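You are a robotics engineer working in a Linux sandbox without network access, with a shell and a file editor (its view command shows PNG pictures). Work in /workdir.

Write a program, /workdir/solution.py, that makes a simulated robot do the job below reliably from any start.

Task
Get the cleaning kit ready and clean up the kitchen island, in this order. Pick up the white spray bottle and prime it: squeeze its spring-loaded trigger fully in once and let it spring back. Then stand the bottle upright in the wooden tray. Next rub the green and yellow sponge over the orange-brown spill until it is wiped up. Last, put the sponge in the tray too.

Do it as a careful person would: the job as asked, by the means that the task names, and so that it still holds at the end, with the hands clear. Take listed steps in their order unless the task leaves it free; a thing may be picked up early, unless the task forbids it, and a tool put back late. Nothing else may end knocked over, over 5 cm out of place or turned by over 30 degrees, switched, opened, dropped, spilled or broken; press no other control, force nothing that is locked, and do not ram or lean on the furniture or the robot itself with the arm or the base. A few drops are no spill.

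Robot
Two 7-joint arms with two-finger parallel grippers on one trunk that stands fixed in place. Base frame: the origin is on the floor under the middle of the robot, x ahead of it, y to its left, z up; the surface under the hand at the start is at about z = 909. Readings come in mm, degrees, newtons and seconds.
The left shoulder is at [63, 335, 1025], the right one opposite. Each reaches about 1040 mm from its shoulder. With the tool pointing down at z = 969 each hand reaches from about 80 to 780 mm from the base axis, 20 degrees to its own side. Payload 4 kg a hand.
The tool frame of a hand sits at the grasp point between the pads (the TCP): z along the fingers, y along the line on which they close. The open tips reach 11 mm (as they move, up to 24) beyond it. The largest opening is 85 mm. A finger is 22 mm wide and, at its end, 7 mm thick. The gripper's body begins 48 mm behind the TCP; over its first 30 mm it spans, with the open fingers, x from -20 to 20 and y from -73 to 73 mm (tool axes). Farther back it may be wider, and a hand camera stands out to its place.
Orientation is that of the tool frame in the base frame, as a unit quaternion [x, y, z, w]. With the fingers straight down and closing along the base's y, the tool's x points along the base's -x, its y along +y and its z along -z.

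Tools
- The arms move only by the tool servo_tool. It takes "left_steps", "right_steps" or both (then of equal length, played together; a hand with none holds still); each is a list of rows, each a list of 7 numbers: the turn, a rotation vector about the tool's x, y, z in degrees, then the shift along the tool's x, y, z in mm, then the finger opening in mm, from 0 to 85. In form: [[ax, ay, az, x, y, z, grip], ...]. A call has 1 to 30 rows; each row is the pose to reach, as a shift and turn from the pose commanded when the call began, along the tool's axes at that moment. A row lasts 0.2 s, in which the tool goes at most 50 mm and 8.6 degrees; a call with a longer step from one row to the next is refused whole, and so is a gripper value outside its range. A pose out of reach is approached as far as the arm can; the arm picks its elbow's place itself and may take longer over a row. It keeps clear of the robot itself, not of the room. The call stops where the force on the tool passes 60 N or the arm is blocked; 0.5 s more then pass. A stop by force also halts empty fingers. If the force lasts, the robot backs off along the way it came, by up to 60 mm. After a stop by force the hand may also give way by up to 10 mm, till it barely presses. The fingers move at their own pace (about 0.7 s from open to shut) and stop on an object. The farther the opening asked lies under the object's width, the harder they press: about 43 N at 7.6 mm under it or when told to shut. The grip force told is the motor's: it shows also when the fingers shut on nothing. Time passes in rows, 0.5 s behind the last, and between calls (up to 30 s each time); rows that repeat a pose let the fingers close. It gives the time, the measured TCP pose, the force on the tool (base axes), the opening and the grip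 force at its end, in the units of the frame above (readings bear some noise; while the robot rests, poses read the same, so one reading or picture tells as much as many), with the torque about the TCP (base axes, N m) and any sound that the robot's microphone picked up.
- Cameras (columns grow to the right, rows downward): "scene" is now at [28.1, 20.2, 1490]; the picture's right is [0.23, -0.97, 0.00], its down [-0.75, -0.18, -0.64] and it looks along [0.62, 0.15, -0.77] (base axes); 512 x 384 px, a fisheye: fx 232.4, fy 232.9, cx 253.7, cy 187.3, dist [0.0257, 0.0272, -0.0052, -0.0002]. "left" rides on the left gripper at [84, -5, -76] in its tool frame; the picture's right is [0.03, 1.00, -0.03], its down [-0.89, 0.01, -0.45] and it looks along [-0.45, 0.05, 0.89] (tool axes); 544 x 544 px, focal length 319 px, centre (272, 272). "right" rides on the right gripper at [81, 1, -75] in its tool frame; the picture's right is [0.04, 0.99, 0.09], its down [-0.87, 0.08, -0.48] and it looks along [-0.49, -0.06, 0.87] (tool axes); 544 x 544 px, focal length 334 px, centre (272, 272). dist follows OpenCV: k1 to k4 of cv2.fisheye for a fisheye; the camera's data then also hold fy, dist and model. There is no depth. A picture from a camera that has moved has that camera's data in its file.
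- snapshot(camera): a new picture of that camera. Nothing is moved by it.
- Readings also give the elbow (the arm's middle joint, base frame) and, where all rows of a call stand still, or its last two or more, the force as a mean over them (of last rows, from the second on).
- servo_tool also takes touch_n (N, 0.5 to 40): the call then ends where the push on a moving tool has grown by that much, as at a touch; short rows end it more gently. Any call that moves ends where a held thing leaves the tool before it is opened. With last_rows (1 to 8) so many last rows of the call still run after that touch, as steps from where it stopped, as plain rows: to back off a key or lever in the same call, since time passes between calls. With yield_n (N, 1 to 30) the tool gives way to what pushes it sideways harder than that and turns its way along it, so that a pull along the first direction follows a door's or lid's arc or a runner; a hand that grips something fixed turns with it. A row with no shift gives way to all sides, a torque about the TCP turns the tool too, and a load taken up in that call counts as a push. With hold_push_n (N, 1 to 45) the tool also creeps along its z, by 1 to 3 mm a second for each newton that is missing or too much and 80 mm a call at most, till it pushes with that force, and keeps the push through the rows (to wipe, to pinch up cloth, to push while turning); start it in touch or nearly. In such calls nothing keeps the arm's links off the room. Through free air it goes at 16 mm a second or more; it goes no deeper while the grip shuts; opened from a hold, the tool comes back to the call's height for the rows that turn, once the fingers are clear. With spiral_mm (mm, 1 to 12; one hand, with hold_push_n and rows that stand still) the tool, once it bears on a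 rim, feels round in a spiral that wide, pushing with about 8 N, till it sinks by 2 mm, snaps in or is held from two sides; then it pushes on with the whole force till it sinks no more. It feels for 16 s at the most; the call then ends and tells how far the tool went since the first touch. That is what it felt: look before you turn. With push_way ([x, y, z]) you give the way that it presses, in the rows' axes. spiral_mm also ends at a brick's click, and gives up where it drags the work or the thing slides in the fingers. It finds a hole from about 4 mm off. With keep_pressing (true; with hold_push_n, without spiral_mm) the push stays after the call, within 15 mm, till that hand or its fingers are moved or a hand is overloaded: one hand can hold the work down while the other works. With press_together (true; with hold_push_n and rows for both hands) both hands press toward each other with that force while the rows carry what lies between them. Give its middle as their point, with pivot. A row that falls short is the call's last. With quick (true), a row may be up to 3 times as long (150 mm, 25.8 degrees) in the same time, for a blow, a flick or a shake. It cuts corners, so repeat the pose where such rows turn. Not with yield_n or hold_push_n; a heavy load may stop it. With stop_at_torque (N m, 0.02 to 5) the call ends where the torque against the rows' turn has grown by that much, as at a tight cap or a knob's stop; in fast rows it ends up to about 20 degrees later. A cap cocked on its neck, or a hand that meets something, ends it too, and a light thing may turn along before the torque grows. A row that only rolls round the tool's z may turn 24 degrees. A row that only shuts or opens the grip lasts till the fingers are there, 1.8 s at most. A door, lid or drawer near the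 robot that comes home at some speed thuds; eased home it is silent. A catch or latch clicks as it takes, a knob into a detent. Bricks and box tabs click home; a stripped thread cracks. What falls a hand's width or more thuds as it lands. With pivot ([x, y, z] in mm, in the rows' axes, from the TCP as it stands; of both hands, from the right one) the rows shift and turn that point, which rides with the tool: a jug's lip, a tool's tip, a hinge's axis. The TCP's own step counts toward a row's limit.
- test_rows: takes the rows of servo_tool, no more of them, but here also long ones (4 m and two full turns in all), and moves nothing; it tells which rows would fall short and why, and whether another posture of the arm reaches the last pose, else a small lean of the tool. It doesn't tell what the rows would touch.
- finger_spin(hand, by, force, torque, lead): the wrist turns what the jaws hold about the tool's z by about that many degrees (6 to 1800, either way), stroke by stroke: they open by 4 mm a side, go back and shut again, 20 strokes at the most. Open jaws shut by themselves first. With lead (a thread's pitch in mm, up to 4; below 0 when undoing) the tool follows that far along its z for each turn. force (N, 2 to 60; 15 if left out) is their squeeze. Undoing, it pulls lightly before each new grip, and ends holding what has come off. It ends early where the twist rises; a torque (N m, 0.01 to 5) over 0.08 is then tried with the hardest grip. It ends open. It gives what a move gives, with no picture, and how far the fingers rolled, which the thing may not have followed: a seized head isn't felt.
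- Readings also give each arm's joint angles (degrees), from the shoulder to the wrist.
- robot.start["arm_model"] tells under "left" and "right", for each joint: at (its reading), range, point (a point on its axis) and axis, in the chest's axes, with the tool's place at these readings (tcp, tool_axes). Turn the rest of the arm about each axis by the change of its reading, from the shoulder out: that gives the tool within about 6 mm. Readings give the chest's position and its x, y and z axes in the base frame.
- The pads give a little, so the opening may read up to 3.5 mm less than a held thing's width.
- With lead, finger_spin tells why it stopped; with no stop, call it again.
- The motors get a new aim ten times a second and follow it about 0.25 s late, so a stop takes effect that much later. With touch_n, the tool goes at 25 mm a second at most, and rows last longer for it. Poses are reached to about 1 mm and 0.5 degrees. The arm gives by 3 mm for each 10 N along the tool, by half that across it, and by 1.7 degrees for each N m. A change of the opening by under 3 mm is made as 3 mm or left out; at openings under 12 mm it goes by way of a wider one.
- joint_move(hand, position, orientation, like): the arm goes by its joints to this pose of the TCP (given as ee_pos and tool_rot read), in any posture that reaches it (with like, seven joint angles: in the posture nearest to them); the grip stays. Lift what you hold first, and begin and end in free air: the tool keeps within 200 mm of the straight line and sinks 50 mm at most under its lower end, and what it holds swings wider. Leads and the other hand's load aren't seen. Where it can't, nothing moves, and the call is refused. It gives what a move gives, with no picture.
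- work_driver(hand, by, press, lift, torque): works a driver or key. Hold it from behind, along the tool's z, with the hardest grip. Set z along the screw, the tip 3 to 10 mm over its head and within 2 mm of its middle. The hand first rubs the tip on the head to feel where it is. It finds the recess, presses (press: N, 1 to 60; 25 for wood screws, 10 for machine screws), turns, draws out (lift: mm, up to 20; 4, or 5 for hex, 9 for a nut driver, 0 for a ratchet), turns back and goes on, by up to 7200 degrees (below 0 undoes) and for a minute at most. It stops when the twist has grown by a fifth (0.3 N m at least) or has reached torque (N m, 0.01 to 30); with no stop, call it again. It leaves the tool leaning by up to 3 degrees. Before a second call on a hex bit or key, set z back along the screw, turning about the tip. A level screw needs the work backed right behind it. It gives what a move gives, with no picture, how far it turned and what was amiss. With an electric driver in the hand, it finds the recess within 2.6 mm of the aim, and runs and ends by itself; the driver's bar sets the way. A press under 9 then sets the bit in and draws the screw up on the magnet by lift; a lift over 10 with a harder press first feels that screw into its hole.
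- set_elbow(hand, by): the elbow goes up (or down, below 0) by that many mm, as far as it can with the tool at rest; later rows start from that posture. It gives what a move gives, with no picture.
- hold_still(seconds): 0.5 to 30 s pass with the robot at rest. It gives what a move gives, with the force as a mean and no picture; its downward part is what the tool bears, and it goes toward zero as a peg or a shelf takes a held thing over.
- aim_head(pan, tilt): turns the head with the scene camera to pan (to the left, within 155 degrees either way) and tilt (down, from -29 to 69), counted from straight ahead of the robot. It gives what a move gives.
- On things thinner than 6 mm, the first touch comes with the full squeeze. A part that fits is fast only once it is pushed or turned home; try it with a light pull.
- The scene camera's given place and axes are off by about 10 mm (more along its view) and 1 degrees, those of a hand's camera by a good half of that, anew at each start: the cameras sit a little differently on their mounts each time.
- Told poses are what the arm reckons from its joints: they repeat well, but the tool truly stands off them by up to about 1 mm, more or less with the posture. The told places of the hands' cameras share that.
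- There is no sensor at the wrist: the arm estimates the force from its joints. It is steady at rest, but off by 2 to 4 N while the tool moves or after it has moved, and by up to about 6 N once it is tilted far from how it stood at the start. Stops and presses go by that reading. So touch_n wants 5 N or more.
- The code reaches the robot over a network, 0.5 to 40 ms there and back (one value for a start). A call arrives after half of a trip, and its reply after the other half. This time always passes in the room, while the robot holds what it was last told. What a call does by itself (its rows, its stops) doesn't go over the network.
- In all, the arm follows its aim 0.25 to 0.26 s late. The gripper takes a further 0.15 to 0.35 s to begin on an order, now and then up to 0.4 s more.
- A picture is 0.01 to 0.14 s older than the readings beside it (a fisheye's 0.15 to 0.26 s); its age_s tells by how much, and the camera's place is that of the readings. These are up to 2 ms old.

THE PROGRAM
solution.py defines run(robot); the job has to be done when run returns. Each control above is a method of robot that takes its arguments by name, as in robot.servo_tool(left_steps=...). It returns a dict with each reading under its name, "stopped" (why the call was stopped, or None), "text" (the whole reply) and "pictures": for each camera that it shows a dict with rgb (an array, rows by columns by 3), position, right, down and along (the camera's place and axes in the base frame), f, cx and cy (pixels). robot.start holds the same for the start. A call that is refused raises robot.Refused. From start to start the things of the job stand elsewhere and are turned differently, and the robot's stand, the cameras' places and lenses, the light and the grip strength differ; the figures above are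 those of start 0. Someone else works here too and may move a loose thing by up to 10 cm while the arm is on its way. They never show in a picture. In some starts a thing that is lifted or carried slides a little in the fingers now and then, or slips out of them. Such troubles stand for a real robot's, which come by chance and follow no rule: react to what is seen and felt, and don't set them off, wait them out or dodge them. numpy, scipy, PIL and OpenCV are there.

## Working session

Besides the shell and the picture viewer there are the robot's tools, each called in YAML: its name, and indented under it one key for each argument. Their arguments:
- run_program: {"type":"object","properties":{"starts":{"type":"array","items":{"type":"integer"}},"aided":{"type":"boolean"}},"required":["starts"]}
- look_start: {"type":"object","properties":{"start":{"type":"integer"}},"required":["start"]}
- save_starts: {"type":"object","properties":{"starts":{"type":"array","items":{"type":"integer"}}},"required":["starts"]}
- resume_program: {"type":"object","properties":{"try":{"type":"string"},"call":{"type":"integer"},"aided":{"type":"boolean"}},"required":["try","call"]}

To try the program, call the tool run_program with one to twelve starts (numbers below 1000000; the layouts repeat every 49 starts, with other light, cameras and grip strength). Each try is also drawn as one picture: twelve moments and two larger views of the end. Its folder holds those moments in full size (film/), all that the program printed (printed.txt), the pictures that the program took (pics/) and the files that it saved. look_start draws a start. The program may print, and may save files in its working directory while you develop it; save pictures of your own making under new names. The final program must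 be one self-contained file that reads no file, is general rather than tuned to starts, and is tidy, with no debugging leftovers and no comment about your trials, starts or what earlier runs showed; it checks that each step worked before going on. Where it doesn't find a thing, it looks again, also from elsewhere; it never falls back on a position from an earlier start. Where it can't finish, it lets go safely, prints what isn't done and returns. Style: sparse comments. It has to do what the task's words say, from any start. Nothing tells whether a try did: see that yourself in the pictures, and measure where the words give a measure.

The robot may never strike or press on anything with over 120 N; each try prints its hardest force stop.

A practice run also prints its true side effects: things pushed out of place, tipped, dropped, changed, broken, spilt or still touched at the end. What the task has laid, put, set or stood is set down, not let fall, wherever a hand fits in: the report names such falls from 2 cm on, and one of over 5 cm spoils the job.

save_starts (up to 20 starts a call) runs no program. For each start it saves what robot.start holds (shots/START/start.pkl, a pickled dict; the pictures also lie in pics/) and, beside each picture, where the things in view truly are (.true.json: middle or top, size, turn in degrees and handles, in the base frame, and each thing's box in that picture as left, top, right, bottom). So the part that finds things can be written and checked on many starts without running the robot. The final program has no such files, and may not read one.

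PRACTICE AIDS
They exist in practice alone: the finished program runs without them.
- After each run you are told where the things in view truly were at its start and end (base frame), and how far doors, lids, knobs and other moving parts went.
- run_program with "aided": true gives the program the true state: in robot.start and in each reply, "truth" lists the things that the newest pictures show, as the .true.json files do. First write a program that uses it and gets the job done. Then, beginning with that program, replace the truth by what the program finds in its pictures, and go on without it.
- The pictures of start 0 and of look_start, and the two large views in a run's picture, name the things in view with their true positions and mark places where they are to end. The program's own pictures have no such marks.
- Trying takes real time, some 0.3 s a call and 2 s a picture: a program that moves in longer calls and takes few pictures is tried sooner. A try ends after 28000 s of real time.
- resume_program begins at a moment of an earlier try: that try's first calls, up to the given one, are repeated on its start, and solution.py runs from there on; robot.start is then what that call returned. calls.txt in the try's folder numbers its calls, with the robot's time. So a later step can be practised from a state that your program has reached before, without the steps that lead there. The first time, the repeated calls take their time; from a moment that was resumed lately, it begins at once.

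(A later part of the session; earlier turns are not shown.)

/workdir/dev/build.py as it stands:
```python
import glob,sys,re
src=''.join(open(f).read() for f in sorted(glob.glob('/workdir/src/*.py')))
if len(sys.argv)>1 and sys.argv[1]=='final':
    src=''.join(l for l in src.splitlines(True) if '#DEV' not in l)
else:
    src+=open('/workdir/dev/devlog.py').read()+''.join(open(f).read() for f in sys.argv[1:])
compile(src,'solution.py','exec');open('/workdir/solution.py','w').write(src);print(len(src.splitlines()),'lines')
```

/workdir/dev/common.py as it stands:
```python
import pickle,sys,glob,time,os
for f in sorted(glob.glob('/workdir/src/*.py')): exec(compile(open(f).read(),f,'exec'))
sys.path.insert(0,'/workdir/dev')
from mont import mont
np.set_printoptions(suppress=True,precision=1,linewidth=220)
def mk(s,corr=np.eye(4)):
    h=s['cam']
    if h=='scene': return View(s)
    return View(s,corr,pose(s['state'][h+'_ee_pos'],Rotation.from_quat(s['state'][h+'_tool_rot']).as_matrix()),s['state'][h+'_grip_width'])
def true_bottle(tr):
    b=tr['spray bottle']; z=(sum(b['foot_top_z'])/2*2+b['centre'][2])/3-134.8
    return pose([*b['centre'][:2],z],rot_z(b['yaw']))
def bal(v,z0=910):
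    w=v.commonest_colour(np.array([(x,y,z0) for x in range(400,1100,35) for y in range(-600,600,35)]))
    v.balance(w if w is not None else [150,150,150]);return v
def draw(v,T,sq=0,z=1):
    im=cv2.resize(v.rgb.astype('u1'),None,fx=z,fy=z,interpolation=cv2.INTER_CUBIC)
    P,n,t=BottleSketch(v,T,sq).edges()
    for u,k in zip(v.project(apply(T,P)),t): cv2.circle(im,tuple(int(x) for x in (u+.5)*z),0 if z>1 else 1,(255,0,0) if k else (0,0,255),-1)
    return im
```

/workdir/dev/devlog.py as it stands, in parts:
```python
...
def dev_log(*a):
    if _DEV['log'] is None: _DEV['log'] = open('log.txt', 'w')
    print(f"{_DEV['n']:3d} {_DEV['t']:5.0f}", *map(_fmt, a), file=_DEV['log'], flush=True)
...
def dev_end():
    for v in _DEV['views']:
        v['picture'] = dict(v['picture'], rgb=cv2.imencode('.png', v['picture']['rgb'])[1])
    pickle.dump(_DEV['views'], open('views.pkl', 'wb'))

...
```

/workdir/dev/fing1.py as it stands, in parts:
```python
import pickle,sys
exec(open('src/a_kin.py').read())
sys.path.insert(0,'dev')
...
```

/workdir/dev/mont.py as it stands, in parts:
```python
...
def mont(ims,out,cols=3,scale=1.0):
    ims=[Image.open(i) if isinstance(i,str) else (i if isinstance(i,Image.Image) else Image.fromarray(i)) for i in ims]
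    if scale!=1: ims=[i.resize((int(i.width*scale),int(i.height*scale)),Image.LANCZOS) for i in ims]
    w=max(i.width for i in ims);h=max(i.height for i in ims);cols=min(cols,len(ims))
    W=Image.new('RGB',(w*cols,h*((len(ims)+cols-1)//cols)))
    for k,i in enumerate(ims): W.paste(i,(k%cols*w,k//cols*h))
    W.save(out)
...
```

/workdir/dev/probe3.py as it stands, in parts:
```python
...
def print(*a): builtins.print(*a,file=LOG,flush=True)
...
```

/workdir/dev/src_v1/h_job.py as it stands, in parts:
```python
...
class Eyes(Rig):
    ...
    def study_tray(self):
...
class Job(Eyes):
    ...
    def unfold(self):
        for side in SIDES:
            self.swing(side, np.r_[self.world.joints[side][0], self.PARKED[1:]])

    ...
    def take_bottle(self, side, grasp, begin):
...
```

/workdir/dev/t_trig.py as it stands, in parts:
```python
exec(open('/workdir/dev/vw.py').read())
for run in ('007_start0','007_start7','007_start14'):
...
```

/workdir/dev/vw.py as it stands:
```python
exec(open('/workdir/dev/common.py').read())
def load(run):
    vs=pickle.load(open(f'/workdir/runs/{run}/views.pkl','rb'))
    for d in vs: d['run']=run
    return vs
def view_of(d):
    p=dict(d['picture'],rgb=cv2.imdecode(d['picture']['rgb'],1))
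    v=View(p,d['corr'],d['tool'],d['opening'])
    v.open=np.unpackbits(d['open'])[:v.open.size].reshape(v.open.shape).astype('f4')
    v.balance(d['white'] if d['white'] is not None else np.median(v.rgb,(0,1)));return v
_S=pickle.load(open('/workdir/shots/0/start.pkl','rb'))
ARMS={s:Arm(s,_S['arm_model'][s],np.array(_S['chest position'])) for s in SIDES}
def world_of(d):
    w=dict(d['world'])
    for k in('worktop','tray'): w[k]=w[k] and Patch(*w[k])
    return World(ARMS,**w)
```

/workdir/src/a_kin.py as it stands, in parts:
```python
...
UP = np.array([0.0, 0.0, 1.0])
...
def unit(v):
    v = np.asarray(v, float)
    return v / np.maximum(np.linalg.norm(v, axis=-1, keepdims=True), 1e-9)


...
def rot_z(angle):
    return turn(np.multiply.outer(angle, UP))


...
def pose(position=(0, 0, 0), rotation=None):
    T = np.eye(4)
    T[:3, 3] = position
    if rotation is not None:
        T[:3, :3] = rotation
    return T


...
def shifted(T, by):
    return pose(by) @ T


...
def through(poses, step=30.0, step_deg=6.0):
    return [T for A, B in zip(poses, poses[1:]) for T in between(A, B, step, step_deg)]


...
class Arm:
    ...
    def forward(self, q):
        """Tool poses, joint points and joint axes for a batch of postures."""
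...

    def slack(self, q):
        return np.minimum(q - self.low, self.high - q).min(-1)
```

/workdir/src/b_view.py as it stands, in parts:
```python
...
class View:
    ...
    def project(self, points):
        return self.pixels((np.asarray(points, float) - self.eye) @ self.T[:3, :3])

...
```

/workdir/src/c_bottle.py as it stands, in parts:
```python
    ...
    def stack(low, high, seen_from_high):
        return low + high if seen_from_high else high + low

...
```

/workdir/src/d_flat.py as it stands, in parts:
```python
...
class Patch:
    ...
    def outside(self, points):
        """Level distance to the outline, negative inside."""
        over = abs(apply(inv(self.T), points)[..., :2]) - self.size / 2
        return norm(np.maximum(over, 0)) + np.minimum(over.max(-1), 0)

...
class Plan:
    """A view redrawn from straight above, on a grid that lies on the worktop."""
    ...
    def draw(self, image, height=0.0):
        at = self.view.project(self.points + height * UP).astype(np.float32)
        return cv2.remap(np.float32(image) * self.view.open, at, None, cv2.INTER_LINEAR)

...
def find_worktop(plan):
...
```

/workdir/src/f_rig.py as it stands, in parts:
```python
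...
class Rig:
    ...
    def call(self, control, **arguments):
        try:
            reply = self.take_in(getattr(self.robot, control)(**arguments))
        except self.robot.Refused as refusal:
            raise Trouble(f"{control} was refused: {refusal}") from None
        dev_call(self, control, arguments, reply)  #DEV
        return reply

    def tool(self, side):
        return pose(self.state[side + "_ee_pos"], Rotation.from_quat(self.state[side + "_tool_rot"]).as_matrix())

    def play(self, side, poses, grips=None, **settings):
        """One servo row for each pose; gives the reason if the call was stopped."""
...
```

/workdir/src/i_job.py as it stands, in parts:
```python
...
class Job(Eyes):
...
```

run_program:
  starts: [0,1,2,3,4,5,6,8]
  aided: true

```text
start 0: the program ran to its end; ended at 982 s after 428 calls; force stops 0; side effects: none; picture: runs/009_start0/film.png
truly, at the start (base frame, mm): spray bottle middle [835.0, 45.0, 1043.0], turned -41.0 degrees; spray bottle trigger middle [807.0, 69.0, 1134.0], turned to -0.0 degrees (shut 0.0, open 20.0); serving tray top [520.0, 230.0, 918.0], turned -64.0 degrees; sponge middle [353.0, -87.0, 925.0]; wooden tray middle [520.0, 230.0, 935.0], turned -64.0 degrees
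truly, at the end (base frame, mm): spray bottle middle [459.0, 317.0, 1053.0], turned -121.0 degrees; serving tray top [520.0, 230.0, 918.0], turned -64.0 degrees; sponge middle [366.0, -123.0, 925.0]; wooden tray middle [520.0, 230.0, 935.0], turned -64.0 degrees
truly, parts that move: spray bottle trigger turns from 0 (shut) to 20 (open) degrees: -0 at the start, -0 to 20 on the way, -0 at the end; far island unit drawer slides from 0 (shut) to 475 (open) mm: 0 at the start, 0 to 0 on the way, 0 at the end
Setback: the place of the spill isn't in full view
Setback: the place of the spill isn't in full view
Setback: the place of the spill isn't in full view
Setback: the place of the spill isn't in full view
Setback: the place of the spill isn't in full view
Setback: the place of the spill isn't in full view
Setback: the place of the spill isn't in full view
Setback: the place of the spill isn't in full view
Setback: the place of the spill isn't in full view
Setback: the place of the spill isn't in full view
Setback: the place of the spill isn't in full view
Setback: the place of the spill isn't in full view
Setback: the place of the spill isn't in full view
Setback: the place of the spill isn't in full view
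Setback: the place of the spill isn't in full view
Not done: wiping up the spill, putting the sponge in the tray.

start 1: the program ran to its end; ended at 274 s after 125 calls; force stops 0; side effects: none; picture: runs/009_start1/film.png
truly, at the start (base frame, mm): spray bottle middle [766.0, -5.0, 1050.0], turned 65.0 degrees; sponge middle [496.0, -294.0, 931.0]
truly, at the end (base frame, mm): spray bottle middle [634.0, 465.0, 1058.0], turned 89.0 degrees; spray bottle trigger middle [634.0, 429.0, 1148.0], turned to -0.0 degrees (shut 0.0, open 20.0); serving tray top [680.0, 382.0, 923.0], turned -82.0 degrees; sponge middle [661.0, 270.0, 939.0]
truly, parts that move: spray bottle trigger turns from 0 (shut) to 20 (open) degrees: -0 at the start, -0 to 20 on the way, -0 at the end; middle island unit drawer slides from 0 (shut) to 475 (open) mm: 0 at the start, 0 to 0 on the way, 0 at the end; near island unit drawer slides from 0 (shut) to 475 (open) mm: 0 at the start, 0 to 0 on the way, 0 at the end; far island unit drawer slides from 0 (shut) to 475 (open) mm: 0 at the start, 0 to 0 on the way, 0 at the end
Setback: the right hand fell short: stopped in row 30 (right hand): the arm was blocked; the commanded pose is now the measured one
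Setback: the right hand fell short: stopped in row 6 (right hand): the arm was blocked; the commanded pose is now the measured one
All done.

start 2: the program ran to its end; ended at 904 s after 422 calls; force stops 0; side effects: none; picture: runs/009_start2/film.png
truly, at the start (base frame, mm): spray bottle middle [648.0, -101.0, 1036.0], turned -28.0 degrees; spray bottle trigger middle [615.0, -83.0, 1126.0], turned to -0.0 degrees (shut 0.0, open 20.0); sponge middle [430.0, -49.0, 917.0]
truly, at the end (base frame, mm): spray bottle middle [927.0, 548.0, 1045.0], turned -2.0 degrees; sponge middle [631.0, -75.0, 917.0]; middle island unit drawer middle [614.0, 36.0, 778.0], slid to 0.0 (shut 0.0, open 475.0)
truly, parts that move: spray bottle trigger turns from 0 (shut) to 20 (open) degrees: -0 at the start, -0 to 20 on the way, -0 at the end; middle island unit drawer slides from 0 (shut) to 475 (open) mm: 0 at the start, 0 to 0 on the way, 0 at the end; near island unit drawer slides from 0 (shut) to 475 (open) mm: 0 at the start, 0 to 0 on the way, 0 at the end; far island unit drawer slides from 0 (shut) to 475 (open) mm: 0 at the start, 0 to 0 on the way, 0 at the end
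Setback: the place of the spill isn't in full view
Setback: the place of the spill isn't in full view
Setback: the place of the spill isn't in full view
Setback: the place of the spill isn't in full view
Setback: the place of the spill isn't in full view
Setback: the place of the spill isn't in full view
Setback: the place of the spill isn't in full view
Setback: the place of the spill isn't in full view
Setback: the place of the spill isn't in full view
Setback: the place of the spill isn't in full view
Setback: the place of the spill isn't in full view
Setback: the place of the spill isn't in full view
Setback: the place of the spill isn't in full view
Setback: the place of the spill isn't in full view
Setback: the place of the spill isn't in full view
Not done: wiping up the spill, putting the sponge in the tray.

start 3: the program ran to its end; ended at 259 s after 115 calls; force stops 0; side effects: none; picture: runs/009_start3/film.png
truly, at the start (base frame, mm): spray bottle middle [813.0, -17.0, 1039.0], turned -89.0 degrees; spray bottle trigger middle [813.0, 19.0, 1129.0], turned to -0.0 degrees (shut 0.0, open 20.0); serving tray top [500.0, 264.0, 913.0], turned -124.0 degrees; sponge middle [716.0, -152.0, 920.0]; wooden tray middle [500.0, 264.0, 929.0], turned -124.0 degrees
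truly, at the end (base frame, mm): spray bottle middle [569.0, 333.0, 1048.0], turned 121.0 degrees; spray bottle trigger middle [588.0, 301.0, 1138.0], turned to -0.0 degrees (shut 0.0, open 20.0); serving tray top [500.0, 264.0, 913.0], turned -124.0 degrees; sponge middle [409.0, 197.0, 929.0]
truly, parts that move: spray bottle trigger turns from 0 (shut) to 20 (open) degrees: -0 at the start, -0 to 20 on the way, -0 at the end; far island unit drawer slides from 0 (shut) to 475 (open) mm: 0 at the start, 0 to 0 on the way, 0 at the end
All done.

start 4: the program ran to its end; ended at 334 s after 168 calls; force stops 0; side effects: none; picture: runs/009_start4/film.png
truly, at the start (base frame, mm): spray bottle middle [733.0, 1.0, 1039.0], turned 160.0 degrees; sponge middle [484.0, 52.0, 920.0]
truly, at the end (base frame, mm): spray bottle middle [931.0, 655.0, 1049.0], turned -134.0 degrees; spray bottle trigger middle [956.0, 681.0, 1139.0], turned to -0.0 degrees (shut 0.0, open 20.0); serving tray top [837.0, 616.0, 914.0], turned 11.0 degrees; sponge middle [751.0, 619.0, 930.0]
truly, parts that move: far island unit drawer slides from 0 (shut) to 475 (open) mm: 0 at the start, 0 to 0 on the way, 0 at the end; middle island unit drawer slides from 0 (shut) to 475 (open) mm: 0 at the start, 0 to 0 on the way, 0 at the end; spray bottle trigger turns from 0 (shut) to 20 (open) degrees: -0 at the start, -0 to 20 on the way, -0 at the end; near island unit drawer slides from 0 (shut) to 475 (open) mm: 0 at the start, 0 to 0 on the way, 0 at the end
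Setback: the left hand fell short: stopped in row 1 (left hand): the arm was blocked; the commanded pose is now the measured one
Setback: the left hand fell short: stopped in row 5 (left hand): the arm was blocked; the commanded pose is now the measured one
Setback: the left hand fell short: out of reach
Setback: the left hand fell short: stopped in row 2 (left hand): the arm was blocked; the commanded pose is now the measured one
Setback: the left hand fell short: stopped in row 1 (left hand): the arm was blocked; the commanded pose is now the measured one
Setback: the left hand fell short: stopped in row 3 (left hand): the arm was blocked; the commanded pose is now the measured one
All done.

start 5: the program ran to its end; ended at 512 s after 272 calls; force stops 0; side effects: sponge tipped; sponge on the floor; sponge was dropped, not set down; sponge was laid on the spill, not wiped over it; picture: runs/009_start5/film.png
truly, at the start (base frame, mm): spray bottle middle [454.0, -867.0, 1041.0], turned 85.0 degrees; serving tray top [923.0, -544.0, 916.0], turned -122.0 degrees; sponge middle [459.0, -492.0, 923.0]
truly, at the end (base frame, mm): spray bottle middle [973.0, -442.0, 1051.0], turned 179.0 degrees; spray bottle trigger middle [1010.0, -442.0, 1141.0], turned to -0.0 degrees (shut 0.0, open 20.0); serving tray top [923.0, -544.0, 916.0], turned -122.0 degrees; sponge middle [441.0, 18.0, 12.0]
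truly, parts that move: spray bottle trigger turns from 0 (shut) to 20 (open) degrees: -0 at the start, -0 to 20 on the way, -0 at the end; middle island unit drawer slides from 0 (shut) to 475 (open) mm: 0 at the start, 0 to 0 on the way, 0 at the end; far island unit drawer slides from 0 (shut) to 475 (open) mm: 0 at the start, 0 to 0 on the way, 0 at the end; near island unit drawer slides from 0 (shut) to 475 (open) mm: 0 at the start, 0 to 0 on the way, 0 at the end
Setback: the place of the spill isn't in full view
Setback: the place of the spill isn't in full view
Setback: servo_tool was refused: row 1 steps farther than a row can; nothing moved
Setback: servo_tool was refused: row 1 steps farther than a row can; nothing moved
Setback: the sponge isn't where it seemed to be
Setback: the sponge isn't in sight
Setback: the sponge isn't in sight
Setback: the sponge isn't in sight
Setback: the sponge isn't in sight
Setback: the sponge isn't in sight
Setback: the sponge isn't in sight
Setback: the sponge isn't in sight
Setback: the sponge isn't in sight
Setback: the sponge isn't in sight
Setback: the sponge isn't in sight
Not done: wiping up the spill, putting the sponge in the tray.

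start 6: the program ran to its end; ended at 273 s after 123 calls; force stops 0; side effects: none; picture: runs/009_start6/film.png
truly, at the start (base frame, mm): spray bottle middle [728.0, -35.0, 1042.0], turned 36.0 degrees; spray bottle trigger middle [699.0, -56.0, 1132.0], turned to -0.0 degrees (shut 0.0, open 20.0); serving tray top [643.0, 562.0, 916.0], turned 122.0 degrees; sponge middle [495.0, -55.0, 924.0]
truly, at the end (base frame, mm): spray bottle middle [567.0, 616.0, 1051.0], turned 134.0 degrees; serving tray top [643.0, 562.0, 916.0], turned 122.0 degrees; sponge middle [739.0, 473.0, 932.0]
truly, parts that move: spray bottle trigger turns from 0 (shut) to 20 (open) degrees: -0 at the start, -0 to 20 on the way, -0 at the end; middle island unit drawer slides from 0 (shut) to 475 (open) mm: 0 at the start, 0 to 0 on the way, 0 at the end; near island unit drawer slides from 0 (shut) to 475 (open) mm: 0 at the start, 0 to 0 on the way, 0 at the end; far island unit drawer slides from 0 (shut) to 475 (open) mm: 0 at the start, 0 to 0 on the way, 0 at the end
All done.

start 8: the program ran to its end; ended at 239 s after 111 calls; force stops 0; side effects: none; picture: runs/009_start8/film.png
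truly, at the start (base frame, mm): spray bottle middle [476.0, -190.0, 1043.0], turned 96.0 degrees; spray bottle trigger middle [480.0, -226.0, 1134.0], turned to -0.0 degrees (shut 0.0, open 20.0); serving tray top [679.0, 518.0, 918.0], turned 51.0 degrees; sponge middle [403.0, -43.0, 925.0]
truly, at the end (base frame, mm): spray bottle middle [770.0, 600.0, 1053.0], turned 153.0 degrees; spray bottle trigger middle [803.0, 583.0, 1143.0], turned to -0.0 degrees (shut 0.0, open 20.0); serving tray top [679.0, 518.0, 918.0], turned 51.0 degrees; sponge middle [677.0, 459.0, 934.0]
truly, parts that move: spray bottle trigger turns from 0 (shut) to 20 (open) degrees: -0 at the start, -0 to 20 on the way, -0 at the end; middle island unit drawer slides from 0 (shut) to 475 (open) mm: 0 at the start, 0 to 0 on the way, 0 at the end; far island unit drawer slides from 0 (shut) to 475 (open) mm: 0 at the start, 0 to 0 on the way, 0 at the end; near island unit drawer slides from 0 (shut) to 475 (open) mm: 0 at the start, 0 to 0 on the way, 0 at the end
All done.
```

```bash
cd /workdir && cat > dev/lg.sh <<'E'
#!/bin/bash
# usage: lg.sh run from to
awk -v a=$2 -v b=$3 '$1>=a && $1<=b' runs/$1/log.txt | sed -E 's/; the commanded pose.*//; s/\.0\b//g; s/  +/ /g' | cut -c1-${4:-230}
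E
chmod +x dev/lg.sh; for s in 1 4; do echo == $s; grep -B6 -A1 TROUBLE runs/009_start$s/log.txt | sed -E 's/; the commanded pose.*//; s/  +/ /g' | cut -c1-220|head -60; done; grep -h -E "PRED|LIKE" runs/009_*/log.txt | sed -E 's/ w .*!!//' | cut -c1-200 | head -30; grep stain runs/009_start[025]/log.txt | awk '$2<200' | head -20
```

```text
== 1
 50 96 trigger True 21.00 1.00
 51 98 . servo l [670.1 -10.4 1219.2] q [22, 19, -5, 107, 8, -36, -4] w 85.30 0.10 F [-1.8 -0.9 -0.3] 
 51 98 STEP handle_bottle
 52 102 . joint l [634.5 559.4 1249.2] q [-22, 4, -1, 94, 2, 19, -1] w 85.30 0.10 F [-1.0 -0.7 -3.0] 
 53 106 . joint l [197.8 705.6 1293.5] q [-64, -10, 4, 80, 1, 75, -1] w 85.30 0.00 F [1.1 -1.0 -0.1] 
 54 113 . servo r [638.9 422.4 987.3] q [43, 68, 3, 38, 93, -34, -86] w 56.90 41.00 F [1.8 -0.6 -1.8] !! stops so far: 1 stopped in row 30 (right hand): the arm was blocked
 54 113 TROUBLE the right hand fell short: stopped in row 30 (right hand): the arm was blocked
 55 113 load true-assumed [1.0 -5.4 0.3] yaw 0.66 tilt 1 
 55 113 truth [('spray bottle', [642.0, 429.0, 1058.0], 75.0, 1), ('sponge', [496.0, -294.0, 931.0], None, None)]
 55 113 STEP recover
 56 114 . servo r [638.5 422.2 987.3] q [42, 68, 3, 38, 93, -34, -86] w 56.90 40.90 F [1.6 -0.1 -3.0] !! stops so far: 1 
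 56 114 STEP handle_bottle
 57 116 . servo r [635.6 438.2 987.3] q [44, 71, 6, 33, 94, -35, -90] w 56.90 40.60 F [1.0 -1.6 -1.9] !! stops so far: 2 stopped in row 6 (right hand): the arm was blocked
 57 116 TROUBLE the right hand fell short: stopped in row 6 (right hand): the arm was blocked
 58 116 load true-assumed [1.1 -6.2 0.3] yaw -0.14 tilt 0 
== 4
 50 104 STEP handle_bottle
 51 108 . joint r [605.9 -756.1 1349.9] q [-35, 10, 2, 86, 27, 3, -16] w 85.30 0.10 F [0.5 -1.0 -4.8] 
 52 113 . joint r [198.0 -705.3 1293.9] q [-70, -10, 0, 79, 0, 75, 0] w 85.30 0.00 F [0.5 -2.0 -2.1] 
 53 120 . servo l [879.9 549.5 1066.5] q [-36, 49, -22, 74, 67, -22, -40] w 56.50 34.30 F [-0.8 0.7 -6.5] 
 54 122 . servo l [914.6 672.1 1052.5] q [-36, 59, -14, 52, 94, -22, -73] w 56.50 34.80 F [-0.3 0.5 -5.8] 
 55 123 . servo l [915.0 674.2 997.2] q [-36, 62, -14, 52, 91, -22, -70] w 56.50 34.60 F [-1.1 2.6 -4.4] !! stops so far: 1 stopped in row 1 (left hand): the arm was blocked
 55 123 TROUBLE the left hand fell short: stopped in row 1 (left hand): the arm was blocked
 56 123 load true-assumed [-1.4 2.1 1.4] yaw -0.00 tilt 1 
 56 123 truth [('spray bottle', [929.0, 676.0, 1049.0], -180.0, 1), ('sponge', [484.0, 52.0, 920.0], None, None)]
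 56 123 STEP recover
 57 124 . servo l [915.1 674.4 997.3] q [-36, 62, -14, 52, 92, -23, -71] w 56.50 34.60 F [-1.3 2.4 -4.8] !! stops so far: 1 
 57 124 STEP handle_bottle
 58 127 . servo l [913.8 674.0 996.9] q [-38, 63, -17, 53, 94, -21, -71] w 56.50 34.70 F [0.7 1.3 -4.3] !! stops so far: 2 stopped in row 5 (left hand): the arm was blocked
 58 127 TROUBLE the left hand fell short: stopped in row 5 (left hand): the arm was blocked
 59 127 load true-assumed [-2.4 1.4 1.8] yaw 0.09 tilt 1 
--
 73 151 bottle approach [888.6 386.2 906.5] 179.75 0.03 fit 0.92 err [0.1 -1.7 2.3 -0.3 0.0 0.0]
 74 152 . servo l [880.2 386.7 1096.6] q [-7, 42, -1, 90, 10, -39, -6] w 56.20 0.10 F [-1.2 0.9 2.4] !! stops so far: 2 
 75 154 . servo l [880.5 387.3 1096.2] q [-7, 43, -1, 90, 10, -39, -6] w 30.20 34.90 F [-2.1 0.3 2.7] !! stops so far: 2 
 75 154 STEP handle_bottle
 76 159 . servo l [916.5 669.6 1165.5] q [-28, 50, -8, 59, 29, -15, -21] w 30.20 35.10 F [1.1 0.5 -4.8] !! stops so far: 2 
 77 160 . servo l [917.5 670.3 1167.8] q [-29, 50, -8, 59, 29, -15, -20] w 30.20 35.40 F [-0.6 1.0 -6.0] !! stops so far: 2 
 77 160 TROUBLE the left hand fell short: out of reach
 78 160 load true-assumed [-0.2 0.9 -2.8] yaw -0.20 tilt 0 
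 78 160 truth [('spray bottle', [927.0, 673.0, 1110.0], -165.0, 0), ('sponge', [484.0, 52.0, 920.0], None, None)]
 78 160 STEP recover
 79 161 . servo l [917.6 670.4 1167.2] q [-29, 50, -9, 59, 29, -15, -20] w 30.20 34.80 F [-0.7 1.0 -6.1] !! stops so far: 2 
 79 161 STEP handle_bottle
 80 162 . servo l [917.8 670.1 1161.7] q [-29, 50, -10, 59, 30, -15, -21] w 30.20 35.00 F [-1.4 1.5 -7.5] !! stops so far: 3 stopped in row 2 (left hand): the arm was blocked
 80 162 TROUBLE the left hand fell short: stopped in row 2 (left hand): the arm was blocked
 81 162 load true-assumed [-0.5 1.6 -2.6] yaw 0.21 tilt 0 
--
 96 190 bottle approach [889.4 385.1 905.8] -165.96 0.15 fit 0.91 err [-0.2 -1.0 1.6 -1.0 0.1 0.0]
 97 191 . servo l [881.6 385.2 1094.2] q [-4, 43, 0, 90, 0, -39, 1] w 56.50 0.20 F [-1.7 1.1 1.3] !! stops so far: 3 
 98 192 . servo l [881.6 385.2 1094.0] q [-4, 43, 0, 90, 0, -39, 1] w 30.20 34.70 F [-1.8 1.0 1.4] !! stops so far: 3 
 98 192 STEP handle_bottle
 99 197 . servo l [918.4 669.8 1163.9] q [-23, 49, -2, 60, 7, -15, -5] w 30.20 34.50 F [-0.5 0.1 -5.6] !! stops so far: 3 
100 199 . servo l [919.3 668.6 1156.3] q [-23, 49, -1, 60, 7, -15, -5] w 30.20 34.80 F [-1.5 0.4 -6.0] !! stops so far: 4 stopped in row 1 (left hand): the arm was blocked
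100 199 TROUBLE the left hand fell short: stopped in row 1 (left hand): the arm was blocked
101 199 load true-assumed [0.4 1.1 -1.7] yaw 1.04 tilt 1 
101 199 truth [('spray bottle', [928.0, 673.0, 1101.0], -149.0, 1), ('sponge', [484.0, 52.0, 920.0], None, None)]
101 199 STEP recover
102 200 . servo l [920.5 668.9 1148.2] q [-23, 50, -1, 60, 7, -15, -5] w 30.20 35.40 F [1.2 1.5 -5.2] !! stops so far: 4 
102 200 STEP handle_bottle
103 201 . servo l [924.7 672.5 1105.9] q [-23, 53, -1, 61, 7, -16, -5] w 30.20 35.10 F [-0.6 0.4 -5.2] !! stops so far: 5 stopped in row 3 (left hand): the arm was blocked
103 201 TROUBLE the left hand fell short: stopped in row 3 (left hand): the arm was blocked
104 201 load true-assumed [1.1 1.4 -1.9] yaw 1.24 tilt 3 
 47   107   . joint l [585.3 510.2 1197.0] q [-32, 0, -12, 104, -1, 20, 2] LIKE [-18, 0, 1, 104, -2, 20, 3] 
 50   115   . joint l [585.9 509.6 1197.5] q [-7, -1, 12, 105, -5, 19, 5] LIKE [-21, 0, -1, 104, -4, 20, 4] 
 19    46   . joint l [566.7 553.1 1199.6] q [-8, -1, 14, 105, 4, 20, -1] LIKE [-25, -1, -2, 104, 3, 20, 0] 
 22    55   . joint r [586.4 -91.2 1265.3] q [0, 0, -20, 93, -15, 27, 20] LIKE [20, 0, 0, 94, -15, 26, 21] 
134   265   . joint r [408.9 -10.5 1081.6] q [25, 1, -17, 109, 0, 35, -5] stops so far: 5 LIKE [41, 0, 0, 109, -1, 36, -3] 
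 66   154   . joint r [310.5 48.7 1107.0] q [42, 1, -14, 100, 0, 51, 0] LIKE [56, 0, 0, 100, 0, 51, 0] 
 83   193   . joint r [489.5 -428.3 1232.4] q [-9, 1, 12, 76, -13, 80, 35] LIKE [-21, 1, 0, 76, -12, 80, 34] 
108   254   . servo r [393.3 32.7 864.2] q [17, 32, -16, 117, -58, 23, 113] PRED [25, 21, -5, 112, -47, 37, 96] 
115   269   . servo r [392.7 33.4 870.8] q [18, 31, -15, 116, -56, 26, 110] PRED [26, 21, -4, 112, -48, 37, 96] 
runs/009_start0/log.txt: 88   202 stain 3031 1.00
runs/009_start2/log.txt: 67   160 stain 3107 1.00
runs/009_start2/log.txt: 89   210 stain 0 0.81
runs/009_start2/log.txt: 91   212 stain 0 0.89
runs/009_start2/log.txt: 93   218 stain 0 0.83
runs/009_start5/log.txt: 67   154 stain 29716 0.96
runs/009_start5/log.txt: 69   159 stain 30077 0.97
runs/009_start5/log.txt: 73   171 stain 25606 0.96
runs/009_start5/log.txt: 80   186 stain 29984 0.96
runs/009_start5/log.txt: 82   190 stain 30542 0.97
runs/009_start5/log.txt: 86   202 stain 26048 0.96
runs/009_start5/log.txt: 93   218 stain 28772 0.96
runs/009_start5/log.txt: 95   222 stain 28513 0.97
```

```bash
cd /workdir && cat > dev/show.py <<'E'
exec(open('/workdir/dev/vw.py').read())
# usage: show.py cols scale run:n,n,n ...
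ims=[]
for a in sys.argv[3:]:
    run,ns=a.split(':');vs={d['n']:d for d in load(run)}
    for n in ns.split(','):
        d=vs[int(n)];v=view_of(d)
        im=draw(v,d['fit']) if 'fit' in d else v.rgb.astype('u1')
        im=np.ascontiguousarray(im);cv2.putText(im,f'{run} {n}',(5,20),0,.6,(255,255,0),2);ims.append(im)
mont(ims,'/workdir/dev/m.png',int(sys.argv[1]),float(sys.argv[2]))
E
python3 dev/show.py 3 0.7 009_start5:67,69,73 009_start2:89,91,93; dev/lg.sh 009_start5 0 200 150 | grep -v -E "joint|approach|stain" | sed -n '1,3p;22,70p'
```

```text
 0 0 STEP unfold
 2 16 STEP study_tray
 7 27 spot [457.5 -859.5 908] 0.86
 40 96 . servo r [582.7 -424.2 1069] q [-61, 35, -23, 105, 106, -67, -44] w 56.50 41.90 F [0.7 -0.4 -10.8] 
 43 103 bottle refit [593.7 -417.4 982.3] -133.98 0.80 fit 0.87 err [2.2 -1.3 1.1 0 0.8 0]
 44 106 . servo l [561.1 -365.8 1190.7] q [57, 42, -3, 77, -29, -34, 27] w 84.80 0.20 F [-1.3 1.5 -1.1] 
 45 106 bottle refit [593.4 -416.8 982.2] -134.28 1.07 fit 0.78 err [1.3 -0.3 1 -0.3 1.1 0]
 46 109 . servo l [596.1 -399.5 1191.1] q [57, 48, -1, 64, -32, -27, 30] w 84.80 0.10 F [-1.5 2.5 -0.4] 
 47 109 bottle refit [590.9 -413.9 981.7] -132.54 0.21 fit 0.88 err [0.1 0.8 0.5 1.5 0.2 0]
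 48 110 . servo l [596.1 -399.2 1190.9] q [59, 47, 1, 63, -38, -26, 34] w 84.80 0.00 F [-0.9 2.2 -0.2] 
 49 112 . servo l [596.3 -399.4 1190.7] q [59, 47, 1, 63, -38, -26, 34] w 65.90 0.10 F [-1 2.3 -0.3] 
 50 114 . servo l [590.3 -403.1 1191.2] q [60, 47, 1, 63, -39, -27, 35] w 53.10 40.40 F [-2.8 1.4 -0.7] !! heard: click 
 52 117 . servo l [596.9 -399.6 1190.1] q [59, 48, 1, 63, -37, -26, 34] w 85.30 0.00 F [-1.3 2.1 -0.5] 
 53 117 trigger True 19.00 -1.00
 54 120 . servo l [507.7 -317.9 1205.4] q [62, 32, -1, 90, -33, -39, 28] w 85.30 0.10 F [-1.6 2.4 -0.1] 
 54 120 STEP handle_bottle
 57 133 . servo r [954.5 -442.6 1070.8] q [-11, 50, -3, 66, 27, -12, -21] w 56.50 41.60 F [0.5 0.2 -10.9] 
 58 134 . servo r [955.1 -442.3 1072.8] q [-11, 50, -3, 66, 26, -13, -21] w 56.50 41.50 F [-1.1 0.3 -11.7] 
 60 135 tray watch [-4 0] 0.00
 60 135 load true-assumed [-2.6 -0.9 0.1] yaw -1.83 tilt 1 
 61 141 . servo r [956.1 -441.4 1005.6] q [-8, 56, 2, 70, 20, -24, -18] w 56.50 41.80 F [0 -1.4 -10.7] {'touch_n': 7} 
 61 141 lowered [1.5 0.7 -0.6]
 62 143 . servo r [955.6 -440.5 1002.9] q [-8, 56, 2, 70, 19, -25, -18] w 85.30 0.00 F [0.9 -0.5 -2] 
 63 146 . servo r [843.2 -436.8 1089.6] q [-10, 36, 1, 93, 20, -28, -16] w 85.30 0.10 F [-0.7 -1.8 -3.6] 
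 63 146 STEP take_bottle
 65 148 bottle study [970.5 -441.3 917.5] 178.86 0.00 fit 0.74 err [0 0.6 1.3 -0.1 0 0]
 65 148 STEP take_sponge
 73 171 TROUBLE the place of the spill isn't in full view
 74 171 truth [('spray bottle', [973, -442, 1051], 179, 0), ('sponge', [459, -492, 923], None, None)]
 74 171 STEP recover
 74 171 STEP take_sponge
 77 178 survey B [970.5 -441.3 178.9] e [-2.5 0.7] S [468.1 -492.9 41.2] e [9.1 -0.9] T [925 -542.7 57.8] e [2 1.3] [427 257.1] spill [396 168.6] leve
 86 202 TROUBLE the place of the spill isn't in full view
 87 202 truth [('spray bottle', [973, -442, 1051], 179, 0), ('sponge', [459, -492, 923], None, None)]
 87 202 STEP recover
 87 202 STEP take_sponge
 90 210 survey B [970.5 -441.3 178.9] e [-2.5 0.7] S [468.1 -492.9 41.2] e [9.1 -0.9] T [925 -542.7 57.8] e [2 1.3] [427 257.1] spill [397.2 168.5] le
 97 226 sponge B [970.5 -441.3 178.9] e [-2.5 0.7] S [458.3 -491.9 40.8] e [-0.7 0.1] T [925 -542.7 57.8] e [2 1.3] [427 257.1] spill [412.3 168.8] le
 97 226 plan right [-6.5 0 32.4] [0.6 0 -0.8] [-49.3 12.5 3.4 99.6 -36.3 73.9 105.7]
100 236 . servo r [452.4 -494.3 979.3] q [-46, 18, 1, 108, -41, 59, 111] w 85.30 0.20 F [2 0.5 -0.7] 
102 238 . servo r [453.7 -496.6 942.4] q [-46, 21, 0, 112, -44, 53, 117] w 85.30 0.00 F [1.5 0.3 -1.9] 
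103 239 . servo r [454.1 -497.1 944.9] q [-47, 21, 0, 112, -44, 54, 117] w 42.00 6.20 F [0.1 0.5 2.4] 
103 239 STEP handle_sponge
104 241 . servo r [454.3 -496 1012.5] q [-45, 15, 1, 105, -39, 63, 107] w 40.30 4.30 F [1.6 -0.3 -2.6] 
106 246 . servo r [565.1 34.3 959.7] q [20, 37, 0, 79, -40, 56, 90] w 40.30 4.40 F [2.3 2.2 0] 
107 248 . servo r [565.3 33 947] q [20, 38, 0, 80, -40, 55, 91] w 40.30 4.40 F [3.2 -0.8 0.1] 
108 254 . servo r [393.3 32.7 864.2] q [17, 32, -16, 117, -58, 23, 113] w 40.30 4.70 F [2.3 1.1 -0.1] {'hold_push_n': 7} !! PRED [25, 21, -5, 112, -47
108 254 TROUBLE servo_tool was refused: row 1 steps farther than a row can; nothing moved
109 254 load true-assumed [2.3 2.5 -6.6] yaw 89.78 tilt None SLID
109 254 truth [('spray bottle', [973, -442, 1051], 179, 0), ('sponge', [394, 42, 837], None, None)]
109 254 STEP recover
110 255 . servo r [393.4 32.7 864.2] q [17, 32, -17, 117, -58, 23, 113] w 40.30 4.00 F [2.8 1.2 -0.8] 
```

View /workdir/dev/m.png

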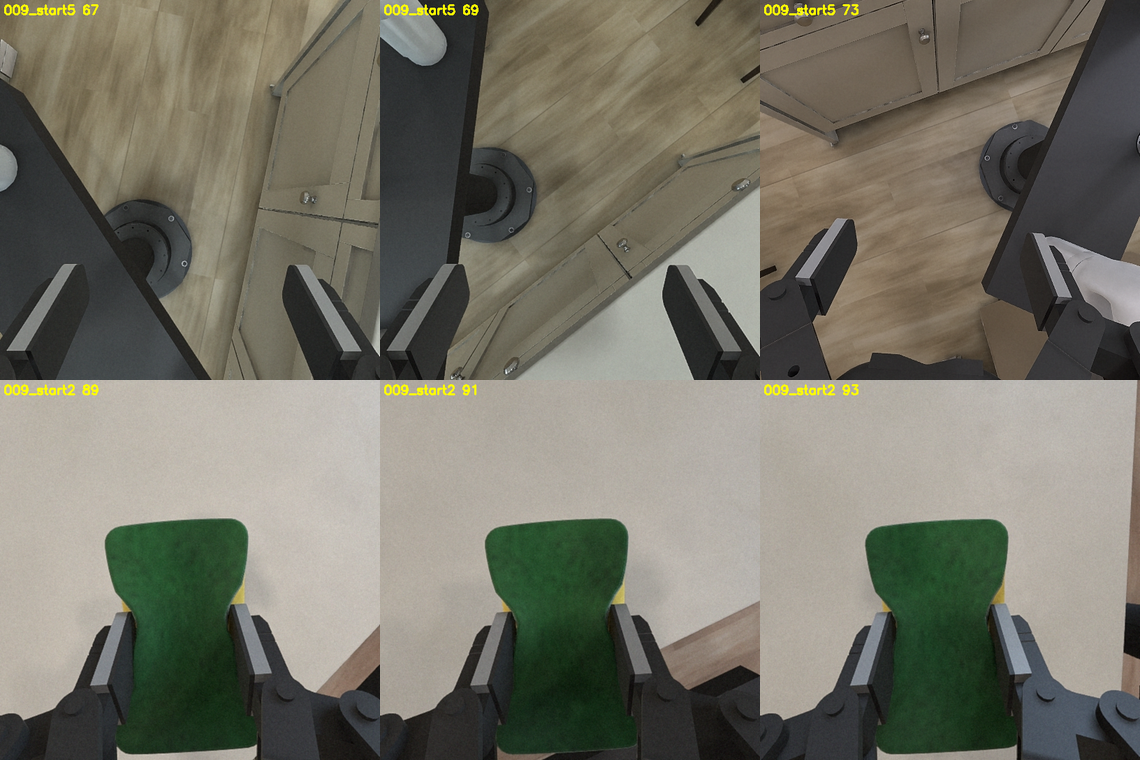

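```bash
cd /workdir && cat > dev/t_top.py <<'E'
exec(open('/workdir/dev/vw.py').read())
ims=[]
for run in sys.argv[1:]:
    d=[d for d in load(os.path.basename(run)) if d['cam']=='scene'][0];v=view_of(d)
    plan=Plan(v,(800,0,909),(700,1500),4);w=find_worktop(plan)
    im=np.ascontiguousarray(v.rgb.astype('u1'))
    for p in v.project(plan.points[abs(w.outside(plan.points))<2]): cv2.circle(im,tuple(int(x) for x in p),0,(255,0,0),-1)
    cv2.putText(im,f'{run[5:]} {w.size.astype(int)}',(5,20),0,.6,(255,255,0),2);ims.append(im)
mont(ims,'dev/m.png',3,.9)
E
python3 dev/t_top.py runs/009_start{0,1,2,5,6,8}
```

```text
(no output)
```

View /workdir/dev/m.png

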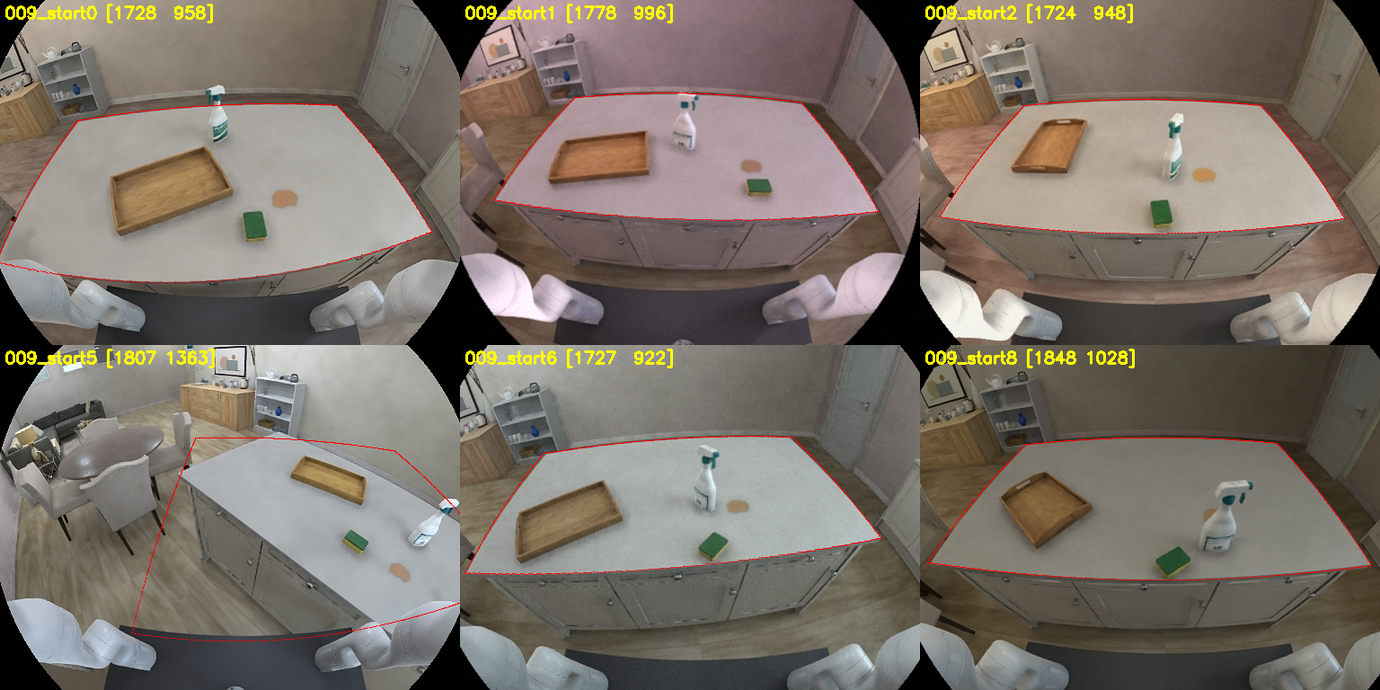

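```bash
cd /workdir && python3 - <<'E'
def sub(f,a,b):
    s=open(f).read(); assert s.count(a)==1,(f,a,s.count(a)); open(f,'w').write(s.replace(a,b))
sub('src/a_kin.py','''    def slack(self, q):''','''    def moment(self, q, load):
        """Roughly what the shoulder bears (N m) with that many kg in the hand."""
        T, points, axes = self.forward(q)
        lumps = np.stack([points[:, 3], points[:, 5], T[:, :3, 3]], 1) - points[:, 1, None]
        return 0.00981 * abs(np.cross(np.array([2.0, 2.0, 1.05 + load]) @ lumps, axes[:, 1])[:, 2])

    def slack(self, q):''')
E
cat > dev/t_m.py <<'E'
exec(open('/workdir/dev/vw.py').read())
import re
for f in sorted(glob.glob('runs/00[79]_*/log.txt')):
    for l in open(f):
        m=re.search(r'servo (\w) \[(.*?)\] q \[(.*?)\] w (\S+) (\S+) F \[(.*?)\]',l)
        if m and float(m[5])>25:
            q=np.array(eval(m[3]),float);q+=.5*np.sign(q);M=ARMS['left' if m[1]=='l' else 'right'].moment(q,.8)[0]
            if M>31: print(f[5:-8],l.split()[0],m[2],round(M,1),m[6].split()[2],'blocked' in l)
print([ (s,pickle.load(open(f'shots/{s}/start.pkl','rb'))['head pan, tilt'][0]) for s in range(0,49,1)])
E
python3 dev/t_m.py
cat > dev/exp_sag.py <<'E'

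def run(robot):
    job = Job(robot); world = job.world
    try:
        job.unfold(); job.study_tray(); job.take_bottle()
        side = world.holder; arm = world.arms[side]
        best = None
        for a in range(-40, 41, 10):
            way = rot_z(float(a)) @ unit((job.tool(side)[:3, 3] - arm.shoulder) * [1, 1, 0])
            pts = world.bottle[:3, 3] + np.outer(np.arange(0, 300, 20), way)
            if world.tray.outside(pts).min() > 70 and (best is None or abs(a) < best[0]): best = abs(a), way
        way = best[1]
        job.call('hold_still', seconds=1); f0 = job.state[side + '_contact_force'][2]
        job.play(side, through([job.tool(side), shifted(job.tool(side), 45 * UP)], 15))
        for k in range(30):
            M = arm.moment(world.joints[side], .8)[0]; z = job.tool(side)[2, 3]
            if job.play(side, through([job.tool(side), shifted(job.tool(side), way * (40 if M < 31 else 10))], 10)): break
            job.call('hold_still', seconds=2)
            dev_log('SAG', float(arm.moment(world.joints[side], .8)[0]), float(job.tool(side)[2, 3] - z), float(job.state[side + '_contact_force'][2] - f0), world.joints[side][3])
            if world.bottle[2, 3] < world.level + 20 or world.joints[side][3] < 20: break
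    finally: dev_end()
E
python3 dev/build.py dev/exp_sag.py
```

```text
007_start0 34 834.1 36.3 1099.6 35.1 0.6 False
007_start0 36 756.4 -39.4 1178.8 31.1 -7.3 False
007_start14 39 985.4 18.5 1100.7 38.7 -1.5 False
007_start14 77 840.9 633.9 1008.3 31.5 -3.3 False
007_start7 38 804.2 -31.6 994.7 31.7 -3.5 False
009_start0 36 834.1 36.0 1098.4 35.0 -0.2 False
009_start0 38 756.5 -37.6 1176.4 31.3 -8.0 False
009_start1 36 762.3 -12.2 978.1 31.3 1.4 False
009_start1 54 638.9 422.4 987.3 38.3 -1.8 True
009_start1 56 638.5 422.2 987.3 38.3 -3.0 False
009_start1 57 635.6 438.2 987.3 38.8 -1.9 True
009_start1 59 635.9 437.9 987.4 38.8 -2.2 False
009_start2 57 917.5 548.6 1042.6 33.9 -7.2 False
009_start2 60 917.6 549.0 970.1 34.6 -1.7 False
009_start3 38 805.6 -20.1 1094.0 32.5 -2.1 False
009_start4 53 879.9 549.5 1066.5 31.5 -6.5 False
009_start4 54 914.6 672.1 1052.5 36.0 -5.8 False
009_start4 55 915.0 674.2 997.2 36.3 -4.4 True
009_start4 57 915.1 674.4 997.3 36.3 -4.8 False
009_start4 58 913.8 674.0 996.9 36.1 -4.3 True
009_start4 60 913.5 674.3 997.0 36.2 -4.3 False
009_start4 76 916.5 669.6 1165.5 35.1 -4.8 False
009_start4 77 917.5 670.3 1167.8 35.1 -6.0 False
009_start4 79 917.6 670.4 1167.2 35.1 -6.1 False
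009_start4 80 917.8 670.1 1161.7 35.0 -7.5 True
009_start4 82 918.9 670.9 1161.2 35.0 -6.8 False
009_start4 99 918.4 669.8 1163.9 35.1 -5.6 False
009_start4 100 919.3 668.6 1156.3 35.1 -6.0 True
009_start4 102 920.5 668.9 1148.2 35.3 -5.2 False
009_start4 103 924.7 672.5 1105.9 35.7 -5.2 True
009_start4 105 924.3 672.0 1105.8 35.7 -1.3 False
009_start4 122 919.3 652.1 1170.6 34.8 -6.2 False
009_start4 125 920.2 650.3 1103.2 35.2 -0.7 False
009_start5 50 590.3 -403.1 1191.2 34.2 -0.7 False
009_start5 57 954.5 -442.6 1070.8 34.5 -10.9 False
009_start5 58 955.1 -442.3 1072.8 34.5 -11.7 False
009_start5 61 956.1 -441.4 1005.6 35.0 -10.7 False
009_start8 61 755.4 605.2 1072.3 31.2 -8.9 False
009_start8 64 755.6 605.2 1001.4 31.7 -4.3 False
[(0, 13.5), (1, 1.7), (2, 27.8), (3, 29.6), (4, 29.7), (5, -43.8), (6, 34.2), (7, 4.5), (8, 14.8), (9, 24.6), (10, 9.0), (11, 24.1), (12, 2.8), (13, -13.4), (14, 5.9), (15, 4.9), (16, 26.6), (17, 19.3), (18, -0.5), (19, -4.4), (20, 13.2), (21, 5.1), (22, -2.8), (23, 17.8), (24, 19.9), (25, 18.6), (26, 15.3), (27, 22.4), (28, 2.9), (29, -2.8), (30, 35.6), (31, 14.0), (32, 20.4), (33, 33.9), (34, 22.8), (35, -4.1), (36, 4.6), (37, -4.9), (38, 21.5), (39, 28.0), (40, 19.6), (41, -6.8), (42, 2.8), (43, 24.5), (44, 25.4), (45, 19.7), (46, 14.6), (47, 23.7), (48, 27.0)]
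1905 lines
```

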